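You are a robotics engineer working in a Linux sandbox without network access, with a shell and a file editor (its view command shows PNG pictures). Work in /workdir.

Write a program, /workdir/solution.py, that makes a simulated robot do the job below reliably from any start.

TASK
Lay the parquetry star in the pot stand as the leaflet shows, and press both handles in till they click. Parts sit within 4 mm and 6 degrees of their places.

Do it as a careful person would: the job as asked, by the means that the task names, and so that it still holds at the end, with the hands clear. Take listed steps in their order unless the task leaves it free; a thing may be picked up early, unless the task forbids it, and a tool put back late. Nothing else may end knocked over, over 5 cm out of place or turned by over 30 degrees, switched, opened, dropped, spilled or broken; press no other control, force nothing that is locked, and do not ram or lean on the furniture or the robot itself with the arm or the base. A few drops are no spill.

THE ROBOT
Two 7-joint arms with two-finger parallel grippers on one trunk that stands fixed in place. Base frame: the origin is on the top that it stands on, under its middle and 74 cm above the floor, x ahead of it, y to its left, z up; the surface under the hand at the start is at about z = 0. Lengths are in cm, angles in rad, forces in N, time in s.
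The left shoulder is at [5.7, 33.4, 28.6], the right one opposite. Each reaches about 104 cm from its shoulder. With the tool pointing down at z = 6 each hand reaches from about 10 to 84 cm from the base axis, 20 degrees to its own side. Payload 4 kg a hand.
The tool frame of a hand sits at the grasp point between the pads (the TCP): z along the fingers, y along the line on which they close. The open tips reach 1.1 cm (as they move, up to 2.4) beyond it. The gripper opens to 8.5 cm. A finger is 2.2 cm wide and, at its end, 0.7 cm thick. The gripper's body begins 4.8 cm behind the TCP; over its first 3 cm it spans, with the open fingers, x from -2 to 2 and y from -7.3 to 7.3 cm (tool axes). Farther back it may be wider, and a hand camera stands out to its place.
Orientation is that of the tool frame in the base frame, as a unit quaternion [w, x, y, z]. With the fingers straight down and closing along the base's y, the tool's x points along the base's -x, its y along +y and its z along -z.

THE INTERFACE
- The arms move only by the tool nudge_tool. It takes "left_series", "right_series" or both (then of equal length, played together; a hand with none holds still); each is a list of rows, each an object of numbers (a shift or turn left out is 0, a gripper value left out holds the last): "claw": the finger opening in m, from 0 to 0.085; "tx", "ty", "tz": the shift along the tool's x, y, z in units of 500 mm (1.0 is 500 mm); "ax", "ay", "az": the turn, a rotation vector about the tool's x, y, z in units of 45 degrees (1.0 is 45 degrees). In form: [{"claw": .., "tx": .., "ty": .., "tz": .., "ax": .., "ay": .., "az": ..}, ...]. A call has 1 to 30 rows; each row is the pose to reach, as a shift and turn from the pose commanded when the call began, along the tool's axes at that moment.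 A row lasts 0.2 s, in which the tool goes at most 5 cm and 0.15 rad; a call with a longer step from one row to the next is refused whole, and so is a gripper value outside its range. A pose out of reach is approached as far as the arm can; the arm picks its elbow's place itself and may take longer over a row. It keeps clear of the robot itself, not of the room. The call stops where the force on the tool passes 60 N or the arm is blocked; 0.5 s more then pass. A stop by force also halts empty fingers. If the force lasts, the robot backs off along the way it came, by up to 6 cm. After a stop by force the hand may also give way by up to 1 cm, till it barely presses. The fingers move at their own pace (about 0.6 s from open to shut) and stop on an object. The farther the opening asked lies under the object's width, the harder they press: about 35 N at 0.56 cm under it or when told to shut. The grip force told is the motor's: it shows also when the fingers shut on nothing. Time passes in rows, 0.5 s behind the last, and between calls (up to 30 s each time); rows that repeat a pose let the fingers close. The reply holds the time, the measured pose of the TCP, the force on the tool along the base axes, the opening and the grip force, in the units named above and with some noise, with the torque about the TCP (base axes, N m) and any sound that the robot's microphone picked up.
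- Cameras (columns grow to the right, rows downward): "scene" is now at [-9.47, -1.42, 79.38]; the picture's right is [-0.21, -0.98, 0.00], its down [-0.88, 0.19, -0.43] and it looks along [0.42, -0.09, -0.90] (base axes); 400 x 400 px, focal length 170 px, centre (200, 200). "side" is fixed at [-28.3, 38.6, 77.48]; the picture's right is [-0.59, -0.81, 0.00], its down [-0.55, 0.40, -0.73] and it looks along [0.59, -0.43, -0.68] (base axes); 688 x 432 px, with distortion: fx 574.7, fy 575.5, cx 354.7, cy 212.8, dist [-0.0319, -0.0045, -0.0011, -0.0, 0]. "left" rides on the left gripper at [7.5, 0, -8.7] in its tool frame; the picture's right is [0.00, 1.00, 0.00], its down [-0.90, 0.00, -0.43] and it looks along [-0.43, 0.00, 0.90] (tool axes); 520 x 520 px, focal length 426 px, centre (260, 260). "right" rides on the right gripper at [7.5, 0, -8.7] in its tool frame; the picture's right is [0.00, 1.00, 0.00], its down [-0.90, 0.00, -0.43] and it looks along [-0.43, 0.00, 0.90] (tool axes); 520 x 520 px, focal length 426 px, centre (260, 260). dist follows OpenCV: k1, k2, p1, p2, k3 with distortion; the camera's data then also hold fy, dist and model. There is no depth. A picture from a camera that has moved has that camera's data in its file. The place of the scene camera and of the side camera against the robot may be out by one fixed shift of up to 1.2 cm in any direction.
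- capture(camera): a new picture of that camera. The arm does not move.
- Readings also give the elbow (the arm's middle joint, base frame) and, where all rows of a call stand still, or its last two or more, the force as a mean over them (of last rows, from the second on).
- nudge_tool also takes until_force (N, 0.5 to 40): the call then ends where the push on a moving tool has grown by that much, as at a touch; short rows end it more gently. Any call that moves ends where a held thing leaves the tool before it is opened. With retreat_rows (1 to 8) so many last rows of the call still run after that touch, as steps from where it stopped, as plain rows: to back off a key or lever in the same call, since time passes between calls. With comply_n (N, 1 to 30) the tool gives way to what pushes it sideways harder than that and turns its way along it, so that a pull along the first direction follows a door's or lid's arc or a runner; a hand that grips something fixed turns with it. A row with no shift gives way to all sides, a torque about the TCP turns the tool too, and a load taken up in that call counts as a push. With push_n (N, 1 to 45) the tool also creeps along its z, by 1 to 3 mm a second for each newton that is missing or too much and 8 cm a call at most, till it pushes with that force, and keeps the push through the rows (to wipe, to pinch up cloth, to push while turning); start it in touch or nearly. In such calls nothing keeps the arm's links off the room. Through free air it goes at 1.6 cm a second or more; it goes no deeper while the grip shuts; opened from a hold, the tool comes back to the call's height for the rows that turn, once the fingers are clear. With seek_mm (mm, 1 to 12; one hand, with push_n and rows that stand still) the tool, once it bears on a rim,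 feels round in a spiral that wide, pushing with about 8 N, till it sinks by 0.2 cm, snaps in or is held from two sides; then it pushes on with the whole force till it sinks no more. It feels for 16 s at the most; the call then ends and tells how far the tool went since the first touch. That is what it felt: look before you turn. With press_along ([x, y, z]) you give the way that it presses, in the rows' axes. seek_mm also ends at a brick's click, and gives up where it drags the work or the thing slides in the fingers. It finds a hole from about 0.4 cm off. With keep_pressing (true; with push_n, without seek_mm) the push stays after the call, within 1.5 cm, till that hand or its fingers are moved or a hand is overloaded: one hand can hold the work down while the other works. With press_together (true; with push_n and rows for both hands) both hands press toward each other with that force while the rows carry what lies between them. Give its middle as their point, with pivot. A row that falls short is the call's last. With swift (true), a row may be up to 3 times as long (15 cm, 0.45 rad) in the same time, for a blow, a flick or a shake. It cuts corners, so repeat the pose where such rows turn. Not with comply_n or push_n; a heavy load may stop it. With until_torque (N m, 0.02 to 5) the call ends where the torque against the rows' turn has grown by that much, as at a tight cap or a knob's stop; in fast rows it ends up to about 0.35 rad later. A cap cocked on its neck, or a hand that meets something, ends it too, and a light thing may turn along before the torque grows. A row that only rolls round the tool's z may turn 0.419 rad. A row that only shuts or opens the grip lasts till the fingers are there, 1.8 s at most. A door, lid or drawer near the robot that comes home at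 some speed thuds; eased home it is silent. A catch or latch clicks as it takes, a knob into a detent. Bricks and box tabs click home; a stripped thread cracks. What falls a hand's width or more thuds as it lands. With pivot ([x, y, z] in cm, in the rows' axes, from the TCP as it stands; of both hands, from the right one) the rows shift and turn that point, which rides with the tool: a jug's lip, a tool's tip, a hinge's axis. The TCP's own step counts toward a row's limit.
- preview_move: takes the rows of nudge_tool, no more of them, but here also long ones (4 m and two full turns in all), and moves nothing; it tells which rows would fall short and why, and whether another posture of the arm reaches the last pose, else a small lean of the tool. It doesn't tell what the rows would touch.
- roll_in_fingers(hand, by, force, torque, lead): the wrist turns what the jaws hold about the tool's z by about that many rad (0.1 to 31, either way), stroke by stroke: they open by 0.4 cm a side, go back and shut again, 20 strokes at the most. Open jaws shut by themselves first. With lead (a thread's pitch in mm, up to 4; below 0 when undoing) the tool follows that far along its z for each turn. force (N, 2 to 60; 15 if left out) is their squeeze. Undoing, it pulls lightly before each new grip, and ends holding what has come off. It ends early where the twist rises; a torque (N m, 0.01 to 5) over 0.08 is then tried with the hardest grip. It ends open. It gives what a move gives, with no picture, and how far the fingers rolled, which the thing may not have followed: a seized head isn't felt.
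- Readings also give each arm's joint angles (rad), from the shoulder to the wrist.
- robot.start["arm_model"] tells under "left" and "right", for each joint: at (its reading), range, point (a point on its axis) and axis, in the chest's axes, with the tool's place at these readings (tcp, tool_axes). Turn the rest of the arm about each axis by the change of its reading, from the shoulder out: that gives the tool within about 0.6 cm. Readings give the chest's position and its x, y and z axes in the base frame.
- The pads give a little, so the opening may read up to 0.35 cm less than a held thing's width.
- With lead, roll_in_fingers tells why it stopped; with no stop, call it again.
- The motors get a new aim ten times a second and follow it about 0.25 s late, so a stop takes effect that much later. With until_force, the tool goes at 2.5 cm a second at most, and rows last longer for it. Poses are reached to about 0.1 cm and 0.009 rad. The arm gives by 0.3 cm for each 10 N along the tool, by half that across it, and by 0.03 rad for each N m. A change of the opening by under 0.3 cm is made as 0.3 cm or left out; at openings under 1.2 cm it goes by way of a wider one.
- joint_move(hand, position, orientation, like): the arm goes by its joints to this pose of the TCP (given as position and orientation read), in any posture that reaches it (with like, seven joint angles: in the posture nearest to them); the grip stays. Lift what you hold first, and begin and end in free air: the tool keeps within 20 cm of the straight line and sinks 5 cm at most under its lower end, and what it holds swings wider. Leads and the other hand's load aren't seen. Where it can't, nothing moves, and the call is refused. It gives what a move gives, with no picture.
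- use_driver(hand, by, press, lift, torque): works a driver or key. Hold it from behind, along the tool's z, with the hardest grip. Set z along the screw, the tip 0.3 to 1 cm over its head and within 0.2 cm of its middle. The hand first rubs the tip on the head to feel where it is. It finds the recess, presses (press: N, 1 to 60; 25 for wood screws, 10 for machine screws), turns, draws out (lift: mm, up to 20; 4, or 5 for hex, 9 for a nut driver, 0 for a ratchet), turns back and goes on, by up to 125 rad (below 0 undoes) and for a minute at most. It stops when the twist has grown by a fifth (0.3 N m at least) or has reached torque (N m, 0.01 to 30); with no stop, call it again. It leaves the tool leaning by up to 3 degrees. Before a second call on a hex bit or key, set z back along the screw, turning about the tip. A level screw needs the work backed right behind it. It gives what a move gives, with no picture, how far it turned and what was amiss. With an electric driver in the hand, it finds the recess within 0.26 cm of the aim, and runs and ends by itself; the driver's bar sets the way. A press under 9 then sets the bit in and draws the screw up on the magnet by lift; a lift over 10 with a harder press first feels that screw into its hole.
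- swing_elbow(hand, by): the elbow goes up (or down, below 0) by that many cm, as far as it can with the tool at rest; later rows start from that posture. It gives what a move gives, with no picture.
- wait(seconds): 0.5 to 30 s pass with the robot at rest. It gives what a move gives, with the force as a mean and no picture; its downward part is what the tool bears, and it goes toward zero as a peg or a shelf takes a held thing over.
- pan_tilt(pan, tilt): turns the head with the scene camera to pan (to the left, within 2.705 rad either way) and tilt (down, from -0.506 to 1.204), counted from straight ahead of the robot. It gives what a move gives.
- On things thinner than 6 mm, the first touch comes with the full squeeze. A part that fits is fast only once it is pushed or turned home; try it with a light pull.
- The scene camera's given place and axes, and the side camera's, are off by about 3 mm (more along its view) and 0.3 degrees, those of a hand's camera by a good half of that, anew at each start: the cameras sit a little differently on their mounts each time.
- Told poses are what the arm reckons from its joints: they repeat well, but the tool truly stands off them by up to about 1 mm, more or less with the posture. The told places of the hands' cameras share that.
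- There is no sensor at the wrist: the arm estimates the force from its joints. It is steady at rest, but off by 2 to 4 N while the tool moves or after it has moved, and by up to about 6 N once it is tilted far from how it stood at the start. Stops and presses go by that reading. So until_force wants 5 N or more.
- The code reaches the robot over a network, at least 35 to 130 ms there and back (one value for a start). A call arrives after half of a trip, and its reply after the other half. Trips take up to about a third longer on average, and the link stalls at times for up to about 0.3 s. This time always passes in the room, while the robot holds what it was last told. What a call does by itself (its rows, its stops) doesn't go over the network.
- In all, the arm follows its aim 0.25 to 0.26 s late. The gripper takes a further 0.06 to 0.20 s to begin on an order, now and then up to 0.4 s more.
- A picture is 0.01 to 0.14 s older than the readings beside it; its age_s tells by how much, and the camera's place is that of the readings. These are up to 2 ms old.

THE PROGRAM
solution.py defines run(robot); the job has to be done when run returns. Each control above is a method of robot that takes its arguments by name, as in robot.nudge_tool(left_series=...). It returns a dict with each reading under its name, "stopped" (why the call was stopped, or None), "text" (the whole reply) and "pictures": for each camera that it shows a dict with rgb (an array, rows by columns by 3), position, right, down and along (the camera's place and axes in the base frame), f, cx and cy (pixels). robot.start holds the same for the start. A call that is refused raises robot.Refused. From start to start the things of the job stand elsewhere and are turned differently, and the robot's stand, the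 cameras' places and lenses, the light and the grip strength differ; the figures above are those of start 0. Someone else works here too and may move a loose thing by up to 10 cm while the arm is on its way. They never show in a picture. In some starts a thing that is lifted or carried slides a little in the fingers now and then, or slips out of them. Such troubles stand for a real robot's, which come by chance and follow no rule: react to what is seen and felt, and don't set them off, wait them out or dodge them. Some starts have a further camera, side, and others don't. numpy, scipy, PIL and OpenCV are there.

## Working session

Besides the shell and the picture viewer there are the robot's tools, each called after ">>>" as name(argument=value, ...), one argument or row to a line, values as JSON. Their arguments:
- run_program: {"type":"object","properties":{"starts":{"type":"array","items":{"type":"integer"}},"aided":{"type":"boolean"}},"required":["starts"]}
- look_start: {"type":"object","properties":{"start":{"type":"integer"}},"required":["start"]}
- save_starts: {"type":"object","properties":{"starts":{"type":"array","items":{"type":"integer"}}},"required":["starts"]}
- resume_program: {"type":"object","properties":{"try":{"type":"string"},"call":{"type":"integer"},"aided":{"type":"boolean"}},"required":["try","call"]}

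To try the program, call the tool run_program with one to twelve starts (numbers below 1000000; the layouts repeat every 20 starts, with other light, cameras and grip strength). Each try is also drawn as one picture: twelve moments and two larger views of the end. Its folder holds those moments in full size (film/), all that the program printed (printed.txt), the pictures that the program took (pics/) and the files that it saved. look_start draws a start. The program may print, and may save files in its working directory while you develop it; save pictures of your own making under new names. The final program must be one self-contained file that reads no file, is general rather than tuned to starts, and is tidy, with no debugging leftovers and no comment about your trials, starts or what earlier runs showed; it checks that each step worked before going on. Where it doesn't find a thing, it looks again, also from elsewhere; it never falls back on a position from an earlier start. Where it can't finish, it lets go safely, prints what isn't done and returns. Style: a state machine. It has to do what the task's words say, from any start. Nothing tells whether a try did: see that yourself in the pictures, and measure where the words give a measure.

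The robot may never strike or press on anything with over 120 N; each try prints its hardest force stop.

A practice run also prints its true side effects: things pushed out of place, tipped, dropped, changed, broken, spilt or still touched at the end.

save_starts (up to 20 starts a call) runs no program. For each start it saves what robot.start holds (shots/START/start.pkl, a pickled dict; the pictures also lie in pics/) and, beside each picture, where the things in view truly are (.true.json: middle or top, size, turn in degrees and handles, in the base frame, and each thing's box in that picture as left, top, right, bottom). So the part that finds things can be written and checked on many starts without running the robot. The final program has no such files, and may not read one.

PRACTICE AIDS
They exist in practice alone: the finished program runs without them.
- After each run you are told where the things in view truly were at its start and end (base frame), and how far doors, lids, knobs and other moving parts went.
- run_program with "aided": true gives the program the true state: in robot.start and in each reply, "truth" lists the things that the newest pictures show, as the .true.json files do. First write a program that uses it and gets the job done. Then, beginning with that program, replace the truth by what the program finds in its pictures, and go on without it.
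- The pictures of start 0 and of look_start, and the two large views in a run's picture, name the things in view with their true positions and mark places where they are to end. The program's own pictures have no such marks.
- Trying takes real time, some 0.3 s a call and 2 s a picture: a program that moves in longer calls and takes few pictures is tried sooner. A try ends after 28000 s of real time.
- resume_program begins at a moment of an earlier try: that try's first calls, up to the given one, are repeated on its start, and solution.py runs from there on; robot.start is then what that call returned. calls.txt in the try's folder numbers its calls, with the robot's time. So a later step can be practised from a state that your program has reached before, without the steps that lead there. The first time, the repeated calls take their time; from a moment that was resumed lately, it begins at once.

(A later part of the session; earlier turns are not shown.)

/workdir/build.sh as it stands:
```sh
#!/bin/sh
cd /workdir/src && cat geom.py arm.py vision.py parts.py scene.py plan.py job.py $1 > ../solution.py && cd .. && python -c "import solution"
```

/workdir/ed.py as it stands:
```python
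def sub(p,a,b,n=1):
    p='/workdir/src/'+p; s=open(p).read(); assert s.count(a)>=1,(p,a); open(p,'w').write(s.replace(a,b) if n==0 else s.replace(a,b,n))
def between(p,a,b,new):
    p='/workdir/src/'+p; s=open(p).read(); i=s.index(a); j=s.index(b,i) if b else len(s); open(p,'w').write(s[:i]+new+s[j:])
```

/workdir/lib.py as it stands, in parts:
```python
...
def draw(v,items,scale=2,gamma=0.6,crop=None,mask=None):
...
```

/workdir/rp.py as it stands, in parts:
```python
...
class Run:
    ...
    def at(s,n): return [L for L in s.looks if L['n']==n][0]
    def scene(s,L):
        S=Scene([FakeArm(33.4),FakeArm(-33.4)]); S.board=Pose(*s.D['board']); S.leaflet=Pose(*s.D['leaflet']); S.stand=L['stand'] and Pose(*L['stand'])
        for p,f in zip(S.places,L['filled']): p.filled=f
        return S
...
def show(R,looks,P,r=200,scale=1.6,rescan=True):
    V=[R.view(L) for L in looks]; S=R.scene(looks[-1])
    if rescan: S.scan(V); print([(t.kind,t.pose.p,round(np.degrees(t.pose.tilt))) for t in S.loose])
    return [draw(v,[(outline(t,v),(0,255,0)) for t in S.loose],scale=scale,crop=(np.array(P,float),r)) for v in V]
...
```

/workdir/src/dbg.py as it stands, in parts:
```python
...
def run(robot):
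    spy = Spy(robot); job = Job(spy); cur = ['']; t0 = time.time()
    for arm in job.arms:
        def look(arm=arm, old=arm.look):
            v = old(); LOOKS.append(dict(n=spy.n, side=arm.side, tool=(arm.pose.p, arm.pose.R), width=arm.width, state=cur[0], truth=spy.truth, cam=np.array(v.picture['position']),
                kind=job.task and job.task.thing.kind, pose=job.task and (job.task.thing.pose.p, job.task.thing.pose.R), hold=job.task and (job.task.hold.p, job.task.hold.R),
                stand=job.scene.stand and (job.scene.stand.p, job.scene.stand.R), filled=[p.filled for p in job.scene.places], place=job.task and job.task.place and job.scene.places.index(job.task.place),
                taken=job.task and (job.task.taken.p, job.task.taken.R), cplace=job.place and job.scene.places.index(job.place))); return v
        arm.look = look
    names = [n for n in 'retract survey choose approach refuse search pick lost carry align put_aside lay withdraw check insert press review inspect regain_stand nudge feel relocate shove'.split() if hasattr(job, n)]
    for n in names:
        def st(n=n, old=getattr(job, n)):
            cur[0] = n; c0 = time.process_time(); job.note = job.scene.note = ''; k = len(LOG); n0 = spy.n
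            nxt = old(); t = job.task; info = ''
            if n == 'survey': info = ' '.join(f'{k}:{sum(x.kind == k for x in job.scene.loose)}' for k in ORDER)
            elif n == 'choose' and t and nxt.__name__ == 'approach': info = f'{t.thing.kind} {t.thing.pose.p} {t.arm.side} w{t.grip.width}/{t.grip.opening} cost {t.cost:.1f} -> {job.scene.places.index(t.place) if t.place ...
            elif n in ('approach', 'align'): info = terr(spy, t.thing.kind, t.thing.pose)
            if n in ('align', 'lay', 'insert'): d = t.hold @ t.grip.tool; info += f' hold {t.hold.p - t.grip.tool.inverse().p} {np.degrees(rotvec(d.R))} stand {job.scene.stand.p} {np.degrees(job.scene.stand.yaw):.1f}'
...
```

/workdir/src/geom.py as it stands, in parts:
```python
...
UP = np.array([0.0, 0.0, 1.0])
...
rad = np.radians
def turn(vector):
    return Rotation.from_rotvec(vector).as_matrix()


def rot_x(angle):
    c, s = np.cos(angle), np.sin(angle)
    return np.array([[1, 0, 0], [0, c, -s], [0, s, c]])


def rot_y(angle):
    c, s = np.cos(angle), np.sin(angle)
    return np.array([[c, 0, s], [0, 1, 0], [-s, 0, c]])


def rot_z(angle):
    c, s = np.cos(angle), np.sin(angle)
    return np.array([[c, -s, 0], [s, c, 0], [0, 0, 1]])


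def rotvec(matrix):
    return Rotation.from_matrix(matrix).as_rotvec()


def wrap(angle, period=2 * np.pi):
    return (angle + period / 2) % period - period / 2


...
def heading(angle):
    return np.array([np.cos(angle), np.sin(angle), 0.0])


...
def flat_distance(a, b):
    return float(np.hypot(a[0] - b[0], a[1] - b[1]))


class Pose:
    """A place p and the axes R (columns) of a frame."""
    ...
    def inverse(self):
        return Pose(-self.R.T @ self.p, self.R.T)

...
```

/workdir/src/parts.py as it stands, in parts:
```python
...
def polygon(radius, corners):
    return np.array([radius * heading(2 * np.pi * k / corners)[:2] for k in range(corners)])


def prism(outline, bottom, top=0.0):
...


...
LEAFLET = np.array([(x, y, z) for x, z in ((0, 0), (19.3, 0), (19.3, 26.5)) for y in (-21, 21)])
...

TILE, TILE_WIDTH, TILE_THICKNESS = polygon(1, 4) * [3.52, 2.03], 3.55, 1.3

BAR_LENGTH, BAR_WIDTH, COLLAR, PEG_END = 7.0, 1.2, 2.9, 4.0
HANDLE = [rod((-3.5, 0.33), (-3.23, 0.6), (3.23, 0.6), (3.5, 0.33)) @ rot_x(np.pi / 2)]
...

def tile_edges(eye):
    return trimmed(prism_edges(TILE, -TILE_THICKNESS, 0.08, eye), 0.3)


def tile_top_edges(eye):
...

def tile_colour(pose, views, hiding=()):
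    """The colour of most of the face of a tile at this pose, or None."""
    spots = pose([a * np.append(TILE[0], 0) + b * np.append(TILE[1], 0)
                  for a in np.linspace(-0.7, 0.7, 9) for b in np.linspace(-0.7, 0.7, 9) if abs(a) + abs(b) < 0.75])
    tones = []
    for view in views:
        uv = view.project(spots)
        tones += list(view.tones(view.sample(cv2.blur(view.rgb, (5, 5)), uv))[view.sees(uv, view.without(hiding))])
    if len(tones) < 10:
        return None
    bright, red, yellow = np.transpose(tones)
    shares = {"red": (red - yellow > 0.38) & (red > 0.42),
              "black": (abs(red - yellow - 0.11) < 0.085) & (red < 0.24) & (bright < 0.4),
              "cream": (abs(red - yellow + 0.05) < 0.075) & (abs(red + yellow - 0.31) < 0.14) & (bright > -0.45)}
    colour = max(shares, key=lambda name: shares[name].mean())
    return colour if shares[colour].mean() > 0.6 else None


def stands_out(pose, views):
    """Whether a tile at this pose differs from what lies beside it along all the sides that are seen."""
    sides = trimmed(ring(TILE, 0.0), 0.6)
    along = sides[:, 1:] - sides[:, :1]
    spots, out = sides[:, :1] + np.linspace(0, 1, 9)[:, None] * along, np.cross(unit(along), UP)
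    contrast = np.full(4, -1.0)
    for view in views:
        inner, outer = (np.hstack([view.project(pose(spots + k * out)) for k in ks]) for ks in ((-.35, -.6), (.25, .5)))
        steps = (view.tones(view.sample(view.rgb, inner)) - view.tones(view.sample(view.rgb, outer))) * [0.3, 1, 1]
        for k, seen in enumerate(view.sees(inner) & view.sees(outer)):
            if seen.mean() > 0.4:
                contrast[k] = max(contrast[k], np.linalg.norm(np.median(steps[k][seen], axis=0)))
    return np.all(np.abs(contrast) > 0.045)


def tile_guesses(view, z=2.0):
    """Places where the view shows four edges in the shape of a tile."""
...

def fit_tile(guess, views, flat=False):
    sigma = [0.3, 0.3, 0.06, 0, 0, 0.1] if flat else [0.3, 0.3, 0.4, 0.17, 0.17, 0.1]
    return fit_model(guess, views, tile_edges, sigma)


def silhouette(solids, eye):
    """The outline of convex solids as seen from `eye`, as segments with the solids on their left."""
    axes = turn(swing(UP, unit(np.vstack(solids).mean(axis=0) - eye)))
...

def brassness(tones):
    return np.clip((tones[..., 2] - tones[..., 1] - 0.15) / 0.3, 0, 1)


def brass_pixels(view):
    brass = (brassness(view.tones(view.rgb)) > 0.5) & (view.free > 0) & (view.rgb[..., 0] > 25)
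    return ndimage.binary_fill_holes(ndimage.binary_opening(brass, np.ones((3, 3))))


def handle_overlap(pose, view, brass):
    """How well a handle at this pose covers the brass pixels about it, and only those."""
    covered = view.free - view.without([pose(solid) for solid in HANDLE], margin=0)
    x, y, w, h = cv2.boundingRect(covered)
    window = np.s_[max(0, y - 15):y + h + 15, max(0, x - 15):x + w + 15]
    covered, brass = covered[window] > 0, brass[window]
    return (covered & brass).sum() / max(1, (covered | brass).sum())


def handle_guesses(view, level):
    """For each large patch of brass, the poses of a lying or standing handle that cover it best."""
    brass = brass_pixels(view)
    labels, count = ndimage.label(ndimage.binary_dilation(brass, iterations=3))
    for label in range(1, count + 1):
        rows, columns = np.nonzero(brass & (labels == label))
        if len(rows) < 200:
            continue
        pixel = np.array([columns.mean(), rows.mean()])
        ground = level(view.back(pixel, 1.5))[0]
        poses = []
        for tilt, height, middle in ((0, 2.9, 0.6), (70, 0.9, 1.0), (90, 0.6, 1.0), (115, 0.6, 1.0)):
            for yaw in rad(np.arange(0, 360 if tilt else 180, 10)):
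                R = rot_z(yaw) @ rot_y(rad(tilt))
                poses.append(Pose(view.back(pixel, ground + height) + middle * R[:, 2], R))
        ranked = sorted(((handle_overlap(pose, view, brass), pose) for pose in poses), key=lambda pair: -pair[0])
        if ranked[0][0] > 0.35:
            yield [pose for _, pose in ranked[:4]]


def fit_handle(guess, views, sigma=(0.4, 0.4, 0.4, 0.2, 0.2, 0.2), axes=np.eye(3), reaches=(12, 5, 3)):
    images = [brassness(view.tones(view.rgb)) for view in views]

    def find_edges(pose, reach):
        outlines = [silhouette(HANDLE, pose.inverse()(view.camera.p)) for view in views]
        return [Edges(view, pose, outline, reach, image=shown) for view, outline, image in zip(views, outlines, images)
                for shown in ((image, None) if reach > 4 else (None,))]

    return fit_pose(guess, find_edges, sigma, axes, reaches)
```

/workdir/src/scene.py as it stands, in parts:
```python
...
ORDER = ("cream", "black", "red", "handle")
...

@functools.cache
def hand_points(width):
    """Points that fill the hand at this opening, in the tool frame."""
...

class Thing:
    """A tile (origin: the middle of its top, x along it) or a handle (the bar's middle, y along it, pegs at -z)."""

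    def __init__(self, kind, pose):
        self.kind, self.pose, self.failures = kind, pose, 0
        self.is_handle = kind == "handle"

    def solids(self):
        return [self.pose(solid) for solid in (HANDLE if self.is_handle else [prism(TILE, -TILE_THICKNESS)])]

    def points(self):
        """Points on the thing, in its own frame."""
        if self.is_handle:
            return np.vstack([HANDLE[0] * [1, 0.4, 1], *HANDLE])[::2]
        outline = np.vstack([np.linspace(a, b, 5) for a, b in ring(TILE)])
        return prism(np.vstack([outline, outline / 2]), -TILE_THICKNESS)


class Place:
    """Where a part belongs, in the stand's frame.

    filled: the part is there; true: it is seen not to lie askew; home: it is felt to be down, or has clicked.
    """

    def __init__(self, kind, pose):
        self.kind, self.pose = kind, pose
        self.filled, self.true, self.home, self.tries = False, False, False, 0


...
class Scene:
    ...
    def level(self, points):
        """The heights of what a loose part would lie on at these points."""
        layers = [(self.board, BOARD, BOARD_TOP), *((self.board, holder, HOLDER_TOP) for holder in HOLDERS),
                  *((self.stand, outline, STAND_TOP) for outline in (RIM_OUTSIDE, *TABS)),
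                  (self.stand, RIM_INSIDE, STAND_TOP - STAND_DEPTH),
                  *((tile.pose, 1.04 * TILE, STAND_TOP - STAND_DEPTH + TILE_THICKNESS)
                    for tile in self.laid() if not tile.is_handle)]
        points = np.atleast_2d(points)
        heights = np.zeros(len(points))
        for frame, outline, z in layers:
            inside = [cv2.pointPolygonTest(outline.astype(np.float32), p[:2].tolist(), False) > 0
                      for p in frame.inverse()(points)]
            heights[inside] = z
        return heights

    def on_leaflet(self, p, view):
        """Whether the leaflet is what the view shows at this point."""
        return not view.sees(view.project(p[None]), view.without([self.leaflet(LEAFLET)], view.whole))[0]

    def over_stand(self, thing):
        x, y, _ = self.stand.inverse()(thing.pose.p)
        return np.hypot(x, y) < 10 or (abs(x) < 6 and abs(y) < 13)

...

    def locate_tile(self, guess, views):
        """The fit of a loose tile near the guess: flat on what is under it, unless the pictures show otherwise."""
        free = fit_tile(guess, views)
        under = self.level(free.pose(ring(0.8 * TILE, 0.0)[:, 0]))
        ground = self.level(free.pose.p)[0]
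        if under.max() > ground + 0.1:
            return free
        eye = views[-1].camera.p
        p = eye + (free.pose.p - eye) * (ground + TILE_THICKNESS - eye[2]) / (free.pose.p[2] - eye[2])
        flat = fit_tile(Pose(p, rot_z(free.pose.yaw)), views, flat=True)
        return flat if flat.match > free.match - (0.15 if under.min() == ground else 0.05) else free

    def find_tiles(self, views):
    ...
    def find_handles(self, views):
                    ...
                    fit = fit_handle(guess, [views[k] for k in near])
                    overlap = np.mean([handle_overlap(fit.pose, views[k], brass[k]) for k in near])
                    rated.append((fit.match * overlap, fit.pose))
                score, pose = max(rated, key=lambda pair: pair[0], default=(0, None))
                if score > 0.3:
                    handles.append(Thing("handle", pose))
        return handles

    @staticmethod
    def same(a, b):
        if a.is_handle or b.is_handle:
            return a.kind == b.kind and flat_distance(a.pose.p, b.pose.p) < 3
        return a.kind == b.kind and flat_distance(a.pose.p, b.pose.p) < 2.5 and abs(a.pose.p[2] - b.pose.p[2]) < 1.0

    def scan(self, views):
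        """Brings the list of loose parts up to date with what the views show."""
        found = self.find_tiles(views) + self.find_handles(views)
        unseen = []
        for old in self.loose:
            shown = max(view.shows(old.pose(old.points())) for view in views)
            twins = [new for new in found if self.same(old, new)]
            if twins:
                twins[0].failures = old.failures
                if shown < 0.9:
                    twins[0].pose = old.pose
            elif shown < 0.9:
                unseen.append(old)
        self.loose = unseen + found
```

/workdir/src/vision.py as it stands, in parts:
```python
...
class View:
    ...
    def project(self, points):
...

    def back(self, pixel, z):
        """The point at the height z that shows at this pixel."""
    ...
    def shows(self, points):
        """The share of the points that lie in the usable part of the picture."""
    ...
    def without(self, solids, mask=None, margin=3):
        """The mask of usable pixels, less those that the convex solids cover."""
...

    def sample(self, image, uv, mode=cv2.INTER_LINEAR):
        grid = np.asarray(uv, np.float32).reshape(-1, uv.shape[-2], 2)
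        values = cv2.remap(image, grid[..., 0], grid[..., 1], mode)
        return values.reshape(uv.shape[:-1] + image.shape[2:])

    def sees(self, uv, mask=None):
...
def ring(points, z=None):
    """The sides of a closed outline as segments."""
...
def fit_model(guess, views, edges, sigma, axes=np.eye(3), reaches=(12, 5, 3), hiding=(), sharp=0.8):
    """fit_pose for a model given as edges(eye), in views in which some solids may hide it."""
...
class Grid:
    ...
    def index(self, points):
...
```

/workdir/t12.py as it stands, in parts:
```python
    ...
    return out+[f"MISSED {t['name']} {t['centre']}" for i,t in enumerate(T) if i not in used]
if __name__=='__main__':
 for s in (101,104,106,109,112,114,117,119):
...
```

View /workdir/v/a.png

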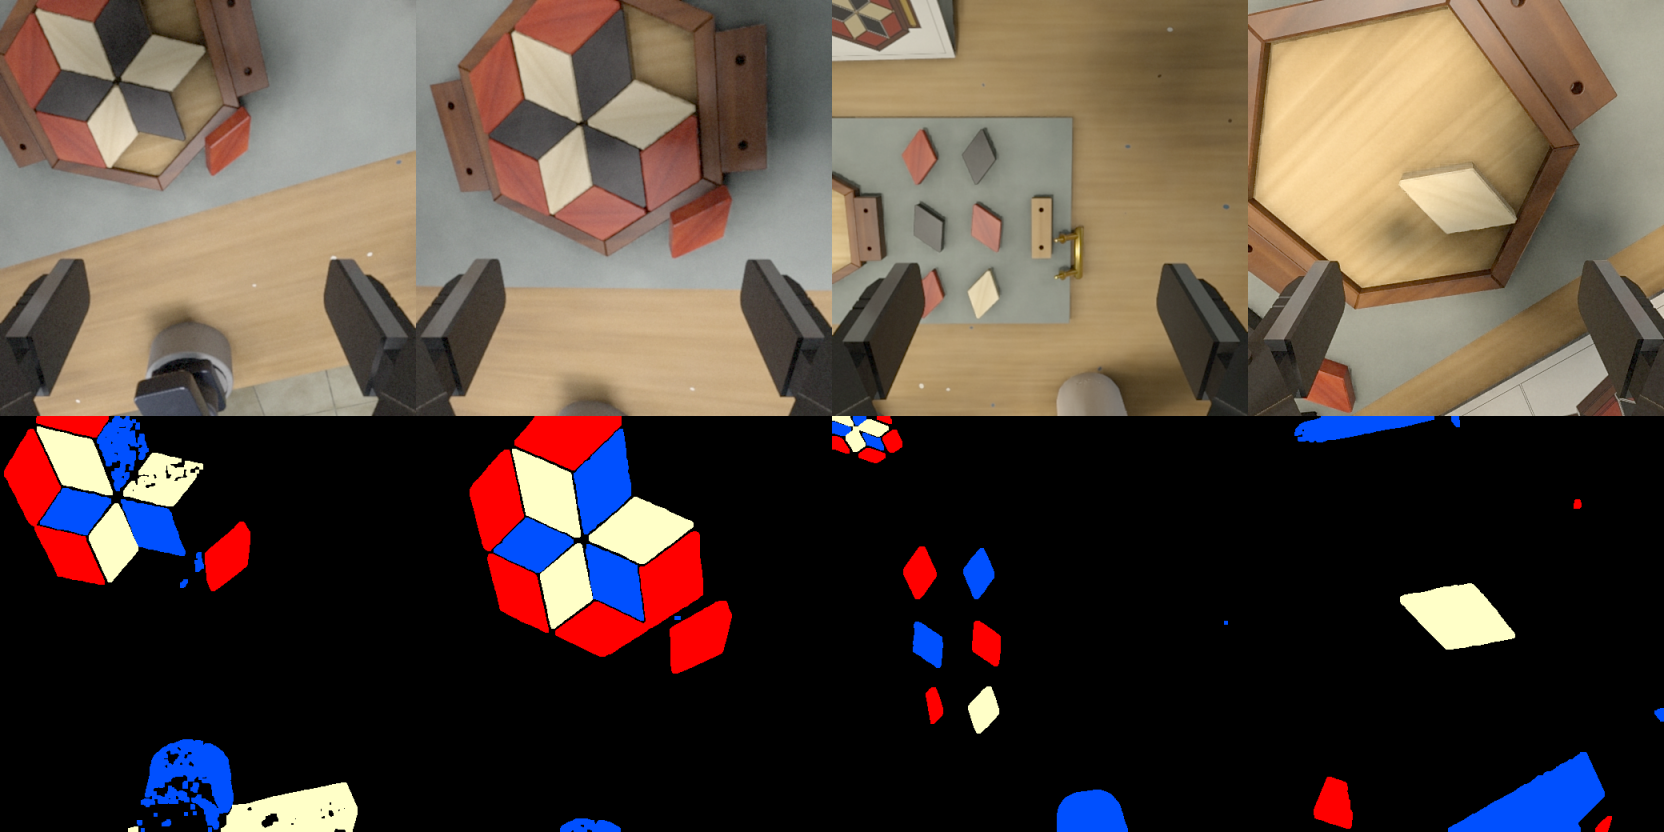

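```bash
cd /workdir && cat > e1.py <<'EOF'
from ed import *
# ---- vision: overlap of solids and a patch
sub('vision.py','''    def sample(self, image''','''    def overlap(self, solids, patch, mask=None):
        """How well the convex solids cover the patch's pixels about them, and only those."""
        outlines = [self.project(solid) for solid in solids]
        low, high = (np.clip(end(np.vstack(outlines), axis=0) + rim, 0, patch.shape[::-1]).astype(int)
                     for end, rim in ((np.min, -15), (np.max, 15)))
        if np.any(high <= low):
            return 0.0
        window = np.s_[low[1]:high[1], low[0]:high[0]]
        covered = np.zeros(patch[window].shape, np.uint8)
        for outline in outlines:
            cv2.fillConvexPoly(covered, cv2.convexHull(np.clip(outline - low, -3000, 3000).round().astype(np.int32)), 1)
        usable = (self.free if mask is None else mask)[window]
        return (usable & covered & patch[window]).sum() / max(1, (usable & (covered | patch[window])).sum())

    def sample(self, image''')
# ---- parts
sub('parts.py','''TILE, TILE_WIDTH, TILE_THICKNESS = polygon(1, 4) * [3.52, 2.03], 3.55, 1.3
''','''TILE, TILE_WIDTH, TILE_THICKNESS = polygon(1, 4) * [3.52, 2.03], 3.55, 1.3
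TILE_BODY = [prism(TILE, -TILE_THICKNESS)]
''')
between('parts.py','def tile_colour','def stands_out','''def brassness(tones):
    return np.clip((tones[..., 2] - tones[..., 1] - 0.15) / 0.3, 0, 1)


def tile_tones(tones):
    """Where each of the tiles' colours shows."""
    bright, red, yellow = np.moveaxis(tones, -1, 0)
    return {"red": (red - yellow > 0.38) & (red > 0.42),
            "black": (abs(red - yellow - 0.11) < 0.085) & (red < 0.24) & (bright < 0.4),
            "cream": (abs(red - yellow + 0.05) < 0.075) & (abs(red + yellow - 0.31) < 0.14) & (bright > -0.45)}


def colour_patches(view):
    """For each kind of part, the pixels of its colour."""
    patches = {kind: ndimage.binary_opening(ndimage.binary_closing(pixels), np.ones((5, 5)))
               for kind, pixels in tile_tones(view.tones(cv2.blur(view.rgb, (5, 5)))).items()}
    brass = (brassness(view.tones(view.rgb)) > 0.5) & (view.rgb[..., 0] > 25)
    patches["handle"] = ndimage.binary_opening(brass, np.ones((3, 3)))
    return {kind: ndimage.binary_fill_holes(pixels & (view.free > 0)) for kind, pixels in patches.items()}


def tile_colour(pose, views):
    """The colour of most of the face of a tile at this pose, or None."""
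    spots = pose([a * np.append(TILE[0], 0) + b * np.append(TILE[1], 0)
                  for a in np.linspace(-0.7, 0.7, 9) for b in np.linspace(-0.7, 0.7, 9) if abs(a) + abs(b) < 0.75])
    tones = []
    for view in views:
        uv = view.project(spots)
        tones += list(view.tones(view.sample(cv2.blur(view.rgb, (5, 5)), uv))[view.sees(uv)])
    if len(tones) < 10:
        return None
    shares = tile_tones(np.array(tones))
    colour = max(shares, key=lambda name: shares[name].mean())
    return colour if shares[colour].mean() > 0.6 else None


''')
between('parts.py','def brassness(tones):\n    return np.clip((tones[..., 2] - tones[..., 1] - 0.15) / 0.3, 0, 1)\n\n\ndef brass_pixels','def fit_handle','')
sub('parts.py','''def fit_tile(guess, views, flat=False):
    sigma = [0.3, 0.3, 0.06, 0, 0, 0.1] if flat else [0.3, 0.3, 0.4, 0.17, 0.17, 0.1]
    return fit_model(guess, views, tile_edges, sigma)
''','''def fit_tile(guess, views, flat=False):
    sigma = [0.3, 0.3, 0.06, 0, 0, 0.1] if flat else [0.3, 0.3, 0.4, 0.17, 0.17, 0.1]
    fit = fit_model(guess, views, tile_edges, sigma)
    if fit.pose.R[2, 2] < 0:
        fit.pose = fit.pose @ TILE_FLIP
    return fit
''')
sub('parts.py','''TILE_BODY = [prism(TILE, -TILE_THICKNESS)]
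''','''TILE_BODY, TILE_FLIP = [prism(TILE, -TILE_THICKNESS)], Pose(-TILE_THICKNESS * UP, rot_x(np.pi))
''')
sub('parts.py','''def tile_edges(eye):
    return trimmed''','''def tile_edges(eye):
    if eye[2] < -TILE_THICKNESS / 2:
        return TILE_FLIP(tile_edges(TILE_FLIP(eye)))
    return trimmed''')
# ---- scene
between('scene.py','class Thing:','class Place:','''class Thing:
    """A tile (origin: the middle of its top, x along it) or a handle (the bar's middle, y along it, pegs at -z)."""

    def __init__(self, kind, pose):
        self.kind, self.pose, self.failures = kind, pose, 0
        self.is_handle = kind == "handle"
        self.middle = -UP * (1.0 if self.is_handle else TILE_THICKNESS / 2)

    def solids(self):
        return [self.pose(solid) for solid in (HANDLE if self.is_handle else TILE_BODY)]

    def points(self):
        """Points on the thing, in its own frame."""
        return HANDLE_POINTS if self.is_handle else TILE_POINTS

    def attitudes(self):
        """The ways in which such a thing may lie, lean or stand."""
        if self.is_handle:
            return [rot_z(yaw) @ rot_x(roll) @ rot_y(tilt) for yaw in rad(np.arange(0, 360, 12))
                    for roll in rad([0, 14, -14]) for tilt in rad([0, 65, 90, 115, 140]) if tilt or not roll]
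        leans = [tilt * heading(axis) for tilt in rad([18, 36, 60]) for axis in rad([0, 30, 90, 150, 180, 210, 270, 330])]
        leans += [np.zeros(3)] + [rad(90) * heading(axis) for axis in rad([30, 150, 210, 330])]
        return [rot_z(yaw) @ turn(lean) for yaw in rad(np.arange(0, 180, 15)) for lean in leans]


''')
sub('scene.py','''@functools.cache
def hand_points''','''HANDLE_POINTS = np.vstack([HANDLE[0] * [1, 0.4, 1], *HANDLE])[::2]
TILE_POINTS = np.vstack([prism(size * np.vstack([np.linspace(a, b, 5, endpoint=False) for a, b in ring(TILE)]),
                               -TILE_THICKNESS) for size in (1, 0.5)])


@functools.cache
def hand_points''')
between('scene.py','        points = np.atleast_2d(points)','    def on_leaflet','''        heights = np.zeros(np.shape(points)[:-1])
        for frame, outline, z in layers:
            offset, way = frame.inverse()(points)[..., None, :2] - outline, np.roll(outline, -1, axis=0) - outline
            inside = np.all(way[:, 0] * offset[..., 1] > way[:, 1] * offset[..., 0], axis=-1)
            heights = np.where(inside, z, heights)
        return heights

    def sunk(self, points):
        """How far a body with these points would have to rise to rest on what is under it."""
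        return np.max(self.level(points) - points[..., 2], axis=-1)

''')
between('scene.py','    def locate_tile','    @staticmethod','''    def rate(self, thing, fit, views, patches):
        """How well a part's fit agrees with the edges and colours in the views, and with what it must rest on."""
        beside = [s for other in self.laid() if other.kind == thing.kind for s in other.solids()]
        overlap = np.mean([view.overlap(thing.solids(), patches[view][thing.kind], view.without(beside)) for view in views])
        sunk = float(self.sunk(thing.pose(0.93 * (thing.points() - thing.middle) + thing.middle)))
        flat = thing.pose.tilt < 1e-3
        self.terms = (round(fit.match, 2), round(fit.shown, 2), round(overlap, 2), round(sunk, 2))
        return fit.match * np.sqrt(fit.shown * overlap) - 0.3 * max(0.0, sunk - 0.1) - 0.1 * min(1.0, abs(sunk)) + 0.08 * flat

    def fits_near(self, kind, guess, views):
        """Fits of a part near the guess; for a tile also one that lies flat on what is under it."""
        if kind == "handle":
            return [fit_handle(guess, views)]
        fits = [fit_tile(guess, views)]
        free, eye = fits[0].pose, views[-1].camera.p
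        if free.tilt < rad(20):
            ground = self.level(free(ring(0.6 * TILE, 0.0)[:, 0])).max()
            p = eye + (free.p - eye) * (ground + TILE_THICKNESS - eye[2]) / (free.p[2] - eye[2])
            fits.append(fit_tile(Pose(p, rot_z(free.yaw)), views, flat=True))
        return [fit for fit in fits if fit.match > 0.62 and fit.shown > 0.45 and tile_colour(fit.pose, views) == kind
                and stands_out(fit.pose, views)]

    def outline_guesses(self, view, known):
        """Tiles whose outline shows in the view, more or less level."""
        for guess in tile_guesses(view):
            pixel = view.project(guess.p)
            if not any(flat_distance(view.back(pixel, tile.pose.p[2]), tile.pose.p) < 1.0 and not tile.is_handle
                       and abs(wrap(guess.yaw - tile.pose.yaw, np.pi)) < rad(20) for tile in known):
                guess = Pose(view.back(pixel, max(2.0, self.level(guess.p) + 1.0)), guess.R)
                colour = tile_colour(guess, [view])
                if colour:
                    yield Thing(colour, guess)

    def patch_guesses(self, view, known, patches):
        """For each patch of a part's colour that the known parts do not explain, the poses that cover it best."""
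        for kind in ORDER:
            usable = view.without([s for thing in known if thing.kind == kind for s in thing.solids()])
            patch = patches[kind] & (usable > 0)
            labels, count = ndimage.label(ndimage.binary_dilation(patch, iterations=3 if kind == "handle" else 1))
            for label in range(1, count + 1):
                pixels = np.argwhere(patch & (labels == label))[:, ::-1]
                p = view.back(pixels.mean(axis=0), 2.0)
                area = len(pixels) * (np.linalg.norm(p - view.camera.p) / view.f) ** 2
                if not 3.5 < area < 36 or not self.on_table(p, view):
                    continue
                model = Thing(kind, None)
                attitudes = np.array(model.attitudes())
                shapes = (model.points() - model.middle) @ attitudes.transpose(0, 2, 1)
                sight, middles = (p - view.camera.p) / (p - view.camera.p)[2], np.tile(p, (len(attitudes), 1))
                for _ in range(2):
                    middles += self.sunk(middles[:, None] + 0.85 * shapes)[:, None] * sight
                things = [Thing(kind, Pose(middle - R @ model.middle, R)) for middle, R in zip(middles, attitudes)]
                overlaps = np.array([view.overlap(thing.solids(), patch, usable) for thing in things])
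                best = []
                for k in np.argsort(-overlaps)[:40]:
                    if overlaps[k] > (0.35 if model.is_handle else 0.6) and all(
                            np.linalg.norm(rotvec(attitudes[k] @ other.pose.R.T)) > 0.4 for other in best):
                        best.append(things[k])
                yield from best[:6]

    def find_parts(self, views):
        """The loose parts that the views show."""
        patches = {view: colour_patches(view) for view in views}
        laid, rated = self.laid(), []

        def consider(guess, source):
            near = [view for view in views if view is not source and view.shows(guess.pose(guess.points())) > 0.5] + [source]
            for fit in self.fits_near(guess.kind, guess.pose, near):
                thing = Thing(guess.kind, fit.pose)
                rated.append((self.rate(thing, fit, near, patches), thing))
                thing.terms = (round(rated[-1][0], 2), len(near), *self.terms)

        def certain():
            return laid + [thing for score, thing in rated if score > 0.8]

        for view in views:
            for guess in self.outline_guesses(view, certain()):
                if self.on_table(guess.pose.p, view):
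                    consider(guess, view)
        for view in views:
            for guess in self.patch_guesses(view, certain(), patches[view]):
                consider(guess, view)
        parts = []
        for score, thing in sorted(rated, key=lambda pair: -pair[0]):
            if score > 0.38 and not any(self.same(thing, other) for other in parts) and not any(
                    thing.kind == other.kind and flat_distance(thing.pose.p, other.pose.p) < 1.5 for other in laid):
                parts.append(thing)
        return parts

''')
between('scene.py','    def on_leaflet','    def over_stand','''    def on_table(self, p, view):
        """Whether the view shows the table at this point, and not the leaflet or the robot."""
        hiding = [self.leaflet(LEAFLET), *(post + prism(polygon(6, 8), 0, 12) for post in self.posts)]
        return p[0] > 0 and view.sees(view.project(p[None]), view.without(hiding, view.whole))[0]

''')
sub('scene.py','self.find_tiles(views) + self.find_handles(views)','self.find_parts(views)')
EOF
python e1.py && ./build.sh dbg.py && cat > u4.py <<'EOF'
from rp import *
import sys
from multiprocessing import Pool
def groups(R):
    G=[];
    for L in R.looks:
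        if L['state'] in('survey','approach','search','inspect'):
            if G and G[-1][-1]['state']==L['state'] and L['n']-G[-1][-1]['n']<=(8 if L['state']=='survey' else 4) and R.looks.index(L)-1==R.looks.index(G[-1][-1]) and len(G[-1])<(8 if L['state']=='survey' else 3 if L['state']=='inspect' else 2): G[-1].append(L)
            else: G.append([L])
    return G
def one(a):
    name,k=a; R=Run(name); R.looks=[dict(L,i=i) for i,L in enumerate(R.looks)]
    class Eq(dict):
        def __eq__(s,o): return s['i']==o['i']
    R.looks=[Eq(L) for L in R.looks]; G=groups(R)
    if k is None: return len(G)
    g=G[k]; V=[R.view(L) for L in g]; nxt=R.looks[min(g[-1]['i']+1,len(R.looks)-1)]
    S=R.scene(g[-1] if g[-1]['stand'] else nxt); t0=time.time()
    T={}
    for L in g:
        for t in L['truth']:
            if 'diamond' in t['name'] or 'handle' in t['name']: T[(t['name'],round(t['centre'][0]),round(t['centre'][1]))]=t
    T=list(T.values()); P=S.find_parts(V); out=[]; errs=[]
    for p in P:
        c=p.pose([0,0,-1.7 if p.is_handle else -.65]); C=[t for t in T if p.kind in t['name'] and flat_distance(c,t['centre'])<2.5]
        if not C: out.append(f'PHANTOM {p.kind} {c} {p.terms}'); continue
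        t=min(C,key=lambda t:flat_distance(c,t['centre'])); e=c-t['centre']; dt=np.degrees(p.pose.tilt)-t['tilt']; t['hit']=1
        errs.append((p.terms[0],p.is_handle))
        if np.abs(e).max()>(.5 if p.is_handle or g[0]['state']=='survey' else .35) or abs(dt)>(9 if p.is_handle else 5): out.append(f'BAD {p.kind} {e} tilt {np.degrees(p.pose.tilt):.0f}/{t["tilt"]} {p.terms}')
    for t in T:
        c=np.array(t['centre']); pts=c+3*np.array([heading(a) for a in range(6)])
        if 'hit' not in t and max(v.shows(pts) for v in V)>.9 and not any(flat_distance(c,x.pose.p)<1 for x in S.laid()): out.append(f'MISS {t["name"]} {c} tilt {t["tilt"]}')
    return name,g[0]['n'],g[0]['state'],out,errs,time.time()-t0
if __name__=='__main__':
    cv2.setNumThreads(1)
    with Pool(os.cpu_count()) as p:
        names=sys.argv[1:]; N=p.map(one,[(n,None) for n in names]); res=p.map(one,[(n,k) for n,c in zip(names,N) for k in range(c)],1)
    lines=[f'{n} {c} {s} {o}'.replace('np.float64','') for n,c,s,out,e,t in res for o in out]
    print('\n'.join(lines[:45])); E=np.array([x for r in res for x in r[4]])
    print(len(res),'groups',len(lines),'issues; tile scores',np.percentile(E[E[:,1]==0,0],[0,2,10,50]),'handles',np.percentile(E[E[:,1]==1,0],[0,10,50]),'time',np.percentile([r[5] for r in res],[50,90,100]))
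EOF
nproc; ls runs/01[2-4]*/looks.pkl; OMP_NUM_THREADS=1 OPENBLAS_NUM_THREADS=1 timeout 570 python u4.py 014_start0 014_start9 013_start17
```

```text
2
runs/012_start0/looks.pkl
runs/012_start16/looks.pkl
runs/013_start0/looks.pkl
runs/013_start16/looks.pkl
runs/013_start17/looks.pkl
runs/014_start0/looks.pkl
runs/014_start1/looks.pkl
runs/014_start6/looks.pkl
runs/014_start9/looks.pkl
014_start0 8 survey BAD red [ 0.67 -0.05  1.57] tilt 30/0 ((0.86), 1, 0.95, 1.0, (0.86), -0.16)
014_start0 56 search BAD cream [ 0.14 -0.01  0.02] tilt 10/0 ((0.94), 2, 0.98, 1.0, (0.96), 0.13)
014_start0 63 inspect BAD red [-0.51  0.55  0.4 ] tilt 15/0 ((0.81), 1, 0.96, 0.88, (0.82), 0.09)
014_start0 63 inspect BAD cream [0.62 2.17 1.73] tilt 31/0 ((0.46), 1, 0.75, 0.56, (0.8), -0.34)
014_start0 63 inspect BAD black [-0.54  1.07  1.01] tilt 36/0 ((0.45), 1, 0.75, 0.5, (0.78), -0.12)
014_start0 354 approach BAD red [ 0.23 -0.31  0.53] tilt 23/0 ((0.63), 1, 0.82, 0.63, (0.94), -0.02)
014_start0 423 approach BAD red [-0.17 -0.25  1.4 ] tilt 36/0 ((0.56), 1, 0.88, 0.55, (0.96), 0.28)
014_start0 489 survey BAD red [ 0.83 -0.48  1.25] tilt 54/39 ((0.64), 2, 0.8, 1.0, (0.69), 0.14)
014_start0 596 survey BAD red [ 0.57 -0.39  0.97] tilt 31/35 ((0.56), 2, 0.66, 1.0, (0.75), -0.11)
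014_start0 626 survey BAD red [ 0.96 -0.15  2.08] tilt 54/35 ((0.67), 1, 0.78, 1.0, (0.79), 0.14)
014_start0 626 survey BAD red [ 0.42 -0.39  0.82] tilt 38/35 ((0.62), 2, 0.78, 0.83, (0.78), 0.05)
014_start0 688 survey PHANTOM cream [  7.37 -81.48   2.95] ((0.54), 1, 0.95, 0.56, (0.75), 0.26)
014_start9 8 survey BAD red [-0.03 -0.04  0.18] tilt 0/11 ((0.86), 3, 0.84, 1.0, (0.85), 0.02)
014_start9 51 search BAD red [-0.21  0.31  0.63] tilt 13/0 ((0.82), 1, 0.93, 0.88, (0.92), -0.14)
014_start9 51 search BAD handle [0.13 0.83 0.59] tilt 128/126 ((0.53), 1, 0.82, 0.82, (0.56), 0.15)
014_start9 58 inspect BAD red [ 1.05 -0.46  0.96] tilt 78/0 ((0.5), 1, 0.8, 0.75, (0.75), 0.33)
014_start9 69 approach BAD cream [ 0.01 -0.05  0.03] tilt 9/0 ((0.79), 2, 0.9, 1.0, (0.87), 0.18)
014_start9 69 approach BAD black [0.16 1.22 0.83] tilt 67/0 ((0.4), 1, 0.66, 1.0, (0.67), 0.42)
014_start9 79 survey BAD red [ 0.14 -0.05  1.53] tilt 41/0 ((0.57), 1, 0.77, 1.0, (0.81), 0.38)
014_start9 79 survey BAD red [ 0.19 -0.02  1.38] tilt 43/0 ((0.52), 4, 0.67, 0.91, (0.79), -0.47)
014_start9 79 survey BAD handle [-0.25  0.09  1.8 ] tilt 137/88 ((0.49), 2, 0.71, 0.88, (0.59), -0.15)
014_start9 79 survey BAD black [-0.08  0.01  1.1 ] tilt 28/0 ((0.46), 4, 0.63, 0.87, (0.78), 0.22)
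014_start9 108 inspect BAD red [-0.08  1.41  1.17] tilt 70/0 ((0.55), 1, 0.66, 0.83, (0.82), -0.02)
014_start9 108 inspect BAD cream [-0.17 -0.98  0.17] tilt 13/0 ((0.45), 1, 0.73, 0.56, (0.75), 0.14)
014_start9 119 approach MISS black diamond [ 32.  -12.1   1.6] tilt 0
014_start9 193 approach BAD red [ 0.38 -0.2   0.29] tilt 24/11 ((0.43), 1, 0.8, 0.47, (0.83), 0.24)
014_start9 234 approach PHANTOM red [ 41.94 -13.9    3.54] ((0.54), 1, 0.94, 0.78, (0.68), 0.44)
014_start9 284 search BAD red [-0.03 -0.13 -0.  ] tilt 11/0 ((0.87), 2, 0.97, 1.0, (0.94), 0.24)
014_start9 284 search BAD black [0.06 0.25 1.14] tilt 18/0 ((0.55), 2, 0.67, 1.0, (0.77), -0.31)
014_start9 291 approach BAD red [ 0.13 -0.16  1.18] tilt 14/0 ((0.74), 1, 0.85, 1.0, (0.87), -0.52)
014_start9 369 approach BAD red [1.71 0.55 2.3 ] tilt 73/0 ((0.48), 1, 0.67, 0.85, (0.86), 0.3)
014_start9 654 approach MISS bar handle [ 28.3 -29.7   1.6] tilt 124
013_start17 37 approach BAD red [0.72 0.23 0.41] tilt 23/23 ((0.84), 1, 0.97, 1.0, (0.78), -0.12)
013_start17 115 approach MISS black diamond [22.7 25.7  1.6] tilt 0
013_start17 239 approach BAD red [0.28 0.82 0.26] tilt 29/23 ((0.68), 1, 0.77, 1.0, (0.77), 0.0)
013_start17 239 approach PHANTOM red [29.98 19.16  3.61] ((0.52), 1, 0.81, 0.71, (0.76), 0.26)
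013_start17 278 approach BAD red [-0.62  1.19  1.17] tilt 32/0 ((0.61), 1, 0.91, 0.83, (0.61), -0.39)
013_start17 284 approach BAD red [0.28 0.23 0.38] tilt 23/23 ((0.72), 1, 0.8, 1.0, (0.84), -0.13)
013_start17 315 approach BAD red [0.47 0.37 0.38] tilt 22/23 ((0.71), 1, 0.84, 0.89, (0.85), -0.16)
013_start17 315 approach BAD handle [1.07 0.82 0.36] tilt 141/0 ((0.38), 1, 0.61, 0.83, (0.51), -0.11)
013_start17 352 approach BAD red [-0.82 -0.25  1.79] tilt 31/0 ((0.47), 1, 0.64, 0.75, (0.82), -0.32)
013_start17 409 survey BAD red [0.26 0.07 1.22] tilt 34/0 ((0.6), 3, 0.8, 0.83, (0.79), -0.47)
013_start17 439 approach BAD red [-0.01  1.52  0.54] tilt 15/0 ((0.63), 1, 0.74, 0.89, (0.83), 0.03)
013_start17 480 approach BAD red [-0.5  -0.15 -0.05] tilt 0/0 ((0.51), 1, 0.68, 0.53, (0.77), -0.05)
013_start17 577 approach BAD handle [-0.06  0.8   0.7 ] tilt 134/0 ((0.5), 2, 0.64, 1.0, (0.75), -0.59)
104 groups 45 issues; tile scores [0.4  0.46 0.63 0.87] handles [0.38 0.53 0.73] time [ 2.36 15.63 31.63]
```

```bash
cd /workdir && cat > e1.py <<'EOF'
from ed import *
between('scene.py','    def rate(self','    def outline_guesses','''    def unrest(self, thing):
        """How far the part is from resting: sunk into what is under it, afloat, or hanging over its support."""
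        points = thing.pose(thing.middle + 0.93 * thing.body)
        depth = self.level(points) - points[:, 2]
        contacts = points[depth > depth.max() - 0.15 - 0.8 * np.sin(min(thing.pose.tilt, 0.6)), :2]
        inside = cv2.pointPolygonTest(cv2.convexHull(contacts.astype(np.float32)), thing.pose(thing.middle)[:2].tolist(), True)
        return 3 * max(0.0, depth.max() - 0.1) + min(1.0, abs(depth.max())) + np.clip(-inside, 0, 1.5)

    def rate(self, thing, fit, views, patches):
        """How well a part's fit agrees with the edges and colours in the views, and with what it must rest on."""
        beside = [s for other in self.laid() if other.kind == thing.kind for s in other.solids()]
        overlap = np.mean([view.overlap(thing.solids(), patches[view][thing.kind], view.without(beside)) for view in views])
        self.terms = (round(fit.match, 2), round(fit.shown, 2), round(overlap, 2), round(self.unrest(thing), 2))
        return fit.match * np.sqrt(overlap * np.sqrt(fit.shown)) - 0.1 * self.unrest(thing) + 0.12 * (thing.pose.tilt < 1e-3)

    def fits_near(self, guess, views):
        """Fits of a part near the guess; for a tile also those that lie flat on what is under it."""
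        if guess.is_handle:
            return [fit_handle(guess.pose, views)]
        fits = [fit_tile(guess.pose, views)]
        free, eye = fits[0].pose, views[-1].camera.p
        for ground in np.unique(self.level(free(0.8 * TILE_POINTS))) if free.tilt < rad(25) else ():
            p = eye + (free.p - eye) * (ground + TILE_THICKNESS - eye[2]) / (free.p[2] - eye[2])
            fits.append(fit_tile(Pose(p, rot_z(free.yaw)), views, flat=True))
        return [fit for fit in fits if fit.match > 0.62 and fit.shown > 0.45
                and tile_colour(fit.pose, views) == guess.kind and stands_out(fit.pose, views)]

''')
sub('scene.py','''        self.middle = -UP * (1.0 if self.is_handle else TILE_THICKNESS / 2)
''','''        self.middle = -UP * (1.0 if self.is_handle else TILE_THICKNESS / 2)
        self.body = self.points()[self.points()[:, 2] > -COLLAR - 0.01] - self.middle
''')
sub('scene.py','''    def attitudes(self):''','''    def covers(self, other, view):
        """Whether the other thing is of this kind and shows in the same spot of the view."""
        outline = cv2.convexHull(view.project(self.pose(self.points())).astype(np.float32))
        return other.kind == self.kind and cv2.pointPolygonTest(
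            outline, view.project(other.pose(other.middle)).tolist(), False) > 0

    def attitudes(self):''')
sub('scene.py','shapes = (model.points() - model.middle) @','shapes = model.body @')
sub('scene.py','''                    middles += self.sunk(middles[:, None] + 0.85 * shapes)[:, None] * sight
''','''                    points = middles[:, None] + 0.9 * shapes
                    middles += np.max(self.level(points) - points[..., 2], axis=1, keepdims=True) * sight
''')
between('scene.py','    def sunk(','    def on_table','')
sub('scene.py','''                yield from best[:6]''','''                yield from (thing for thing in best[:6] if view.shows(thing.pose(thing.points())) > 0.8)''')
between('scene.py','    def find_parts','    @staticmethod','''    def find_parts(self, views, known):
        """The loose parts that the views show, besides those known."""
        patches = {view: colour_patches(view) for view in views}
        laid, rated = self.laid(), []

        def consider(guess, source):
            near = [view for view in views if view is not source and view.shows(guess.pose(guess.points())) > 0.5]
            for fit in self.fits_near(guess, near + [source]):
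                thing = Thing(guess.kind, fit.pose)
                rated.append((self.rate(thing, fit, near + [source], patches), thing, source))
                thing.terms = (round(rated[-1][0], 2), len(near) + 1, *self.terms)

        def certain():
            return laid + known + [thing for score, thing, _ in rated if score > (0.65 if thing.is_handle else 0.85)]

        for view in views:
            for guess in self.outline_guesses(view, certain()):
                if self.on_table(guess.pose.p, view):
                    consider(guess, view)
        for view in views:
            for guess in self.patch_guesses(view, certain(), patches[view]):
                consider(guess, view)
        parts = []
        for score, thing, view in sorted(rated, key=lambda entry: -entry[0]):
            if (score > (0.3 if thing.is_handle else 0.48) and not any(other.covers(thing, view) for other in known + parts)
                    and not any(self.same(thing, other, 1.5) for other in laid)):
                parts.append(thing)
        return parts

''')
between('scene.py','    @staticmethod',None,'''    @staticmethod
    def same(a, b, within=3.0):
        return a.kind == b.kind and flat_distance(a.pose(a.middle), b.pose(b.middle)) < within

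    def scan(self, views):
        """Brings the list of loose parts up to date with what the views show."""
        unseen = [old for old in self.loose if max(view.shows(old.pose(old.points())) for view in views) < 0.9]
        found = self.find_parts(views, unseen)
        for new, old in itertools.product(found, self.loose):
            if self.same(old, new):
                new.failures = old.failures
        self.loose = unseen + found
''')
sub('scene.py',"return p[0] > 0 and view","return 0 < p[0] and abs(p[1]) < 76 and view")
EOF
python e1.py && ./build.sh dbg.py && sed -i 's/P=S.find_parts(V)/P=S.find_parts(V,[])/; s/        errs.append((p.terms\[0\],p.is_handle))/        errs.append((p.terms[0],p.is_handle))\n        if max(v.shows(p.pose(p.points())) for v in V)<.9 and g[0]["state"]!="survey": continue/' u4.py && OMP_NUM_THREADS=1 OPENBLAS_NUM_THREADS=1 timeout 570 python u4.py 014_start0 014_start9 013_start17
```

```text
014_start9 69 approach BAD cream [ 0.01 -0.08 -0.04] tilt 7/0 ((0.79), 2, 0.88, 1.0, (0.87), (0.39))
014_start9 69 approach MISS black diamond [ 32.  -12.1   1.6] tilt 0
014_start9 108 inspect BAD red [ 0.42  0.39 -0.05] tilt 0/0 ((0.68), 1, 0.68, 0.83, (0.76), (0.05))
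014_start9 119 approach MISS black diamond [ 32.  -12.1   1.6] tilt 0
014_start9 284 search BAD red [-0.04 -0.03  0.17] tilt 6/0 ((0.86), 2, 0.9, 1.0, (0.92), (0.08))
014_start9 615 survey BAD handle [0.1  0.18 0.54] tilt 101/88 ((0.52), 2, 0.66, 1.0, (0.63), (0.05))
014_start9 654 approach MISS bar handle [32.1 41.   1.1] tilt 88
014_start9 654 approach MISS bar handle [ 28.3 -29.7   1.6] tilt 124
013_start17 37 approach BAD red [0.79 0.25 0.47] tilt 23/23 ((0.84), 1, 0.97, 1.0, (0.78), (0.15))
013_start17 239 approach BAD red [0.18 1.58 0.93] tilt 54/23 ((0.72), 1, 0.84, 0.89, (0.83), (0.27))
013_start17 284 approach BAD red [0.34 0.33 0.45] tilt 24/23 ((0.71), 1, 0.8, 1.0, (0.84), (0.2))
013_start17 315 approach BAD red [0.71 0.48 0.56] tilt 22/23 ((0.74), 1, 0.84, 0.89, (0.85), (0.1))
104 groups 12 issues; tile scores [0.49 0.66 0.81 0.91] handles [0.39 0.57 0.76] time [ 2.32 12.53 23.61]
```

```bash
cd /workdir && cat > u5.py <<'EOF'
from rp import *
import sys
def dbg(name,n,cnt,P,r=190,scale=1.5):
    R=Run(name); Ls=[L for L in R.looks if L['n']>=n][:cnt]; V=[R.view(L) for L in Ls]; S=R.scene(Ls[-1]); seen=[]
    old=S.rate
    def rate(thing,*a):
        s=old(thing,*a)
        if flat_distance(thing.pose.p,P)<4: seen.append((round(s,2),thing.kind,thing.pose.p,round(np.degrees(thing.pose.tilt)),tuple(map(float,S.terms))))
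        return s
    S.rate=rate; parts=S.find_parts(V,[])
    print(name,n); [print('  ',*x) for x in sorted(seen,key=lambda x:-x[0])[:4]]
    return [draw(v,[(outline(t,v),(0,255,0)) for t in parts],scale=scale,crop=(np.array(P,float),r)) for v in V]
if __name__=='__main__':
    R=Run('014_start9'); c=[t['centre'] for t in R.at(69)['truth'] if 'cream' in t['name']]; print(c)
    a=dbg('014_start9',69,2,[32,-12.1,2])+dbg('014_start9',69,2,c[0])
    b=dbg('014_start9',654,2,[32.1,41,1])+dbg('014_start9',615,8,[28.3,-29.7,1.6])[5:7]
    cv2.imwrite('v/a.png',np.vstack([np.hstack(a),np.hstack(b)]))
EOF
python u5.py
```

```text
[[40.8, 31.7, 1.6], [23.2, -18.7, 1.6], [34.5, 8.4, 2.6]]
014_start9 69
   0.42 black [ 32.06 -11.35   2.77] 67 (0.66, 1.0, 0.66, 1.16)
014_start9 69
014_start9 654
   0.28 handle [30.8  42.1   1.28] 135 (0.46, 0.9, 0.55, 0.55)
   0.25 handle [30.86 42.36  0.94] 108 (0.53, 0.86, 0.49, 1.12)
   0.2 handle [30.83 42.14  2.04] 65 (0.52, 0.9, 0.6, 1.96)
   0.18 handle [30.61 41.51  0.93] 88 (0.66, 0.92, 0.74, 3.72)
014_start9 615
   0.69 handle [ 28.24 -31.11   0.53] 125 (0.8, 0.9, 0.8, 0.01)
   0.65 handle [ 28.22 -31.09   0.49] 126 (0.77, 0.9, 0.8, 0.21)
   0.55 handle [ 28.25 -31.23   0.82] 126 (0.73, 0.87, 0.71, 0.42)
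   0.26 handle [ 28.49 -31.55   1.66] 93 (0.63, 0.86, 0.55, 1.89)
```

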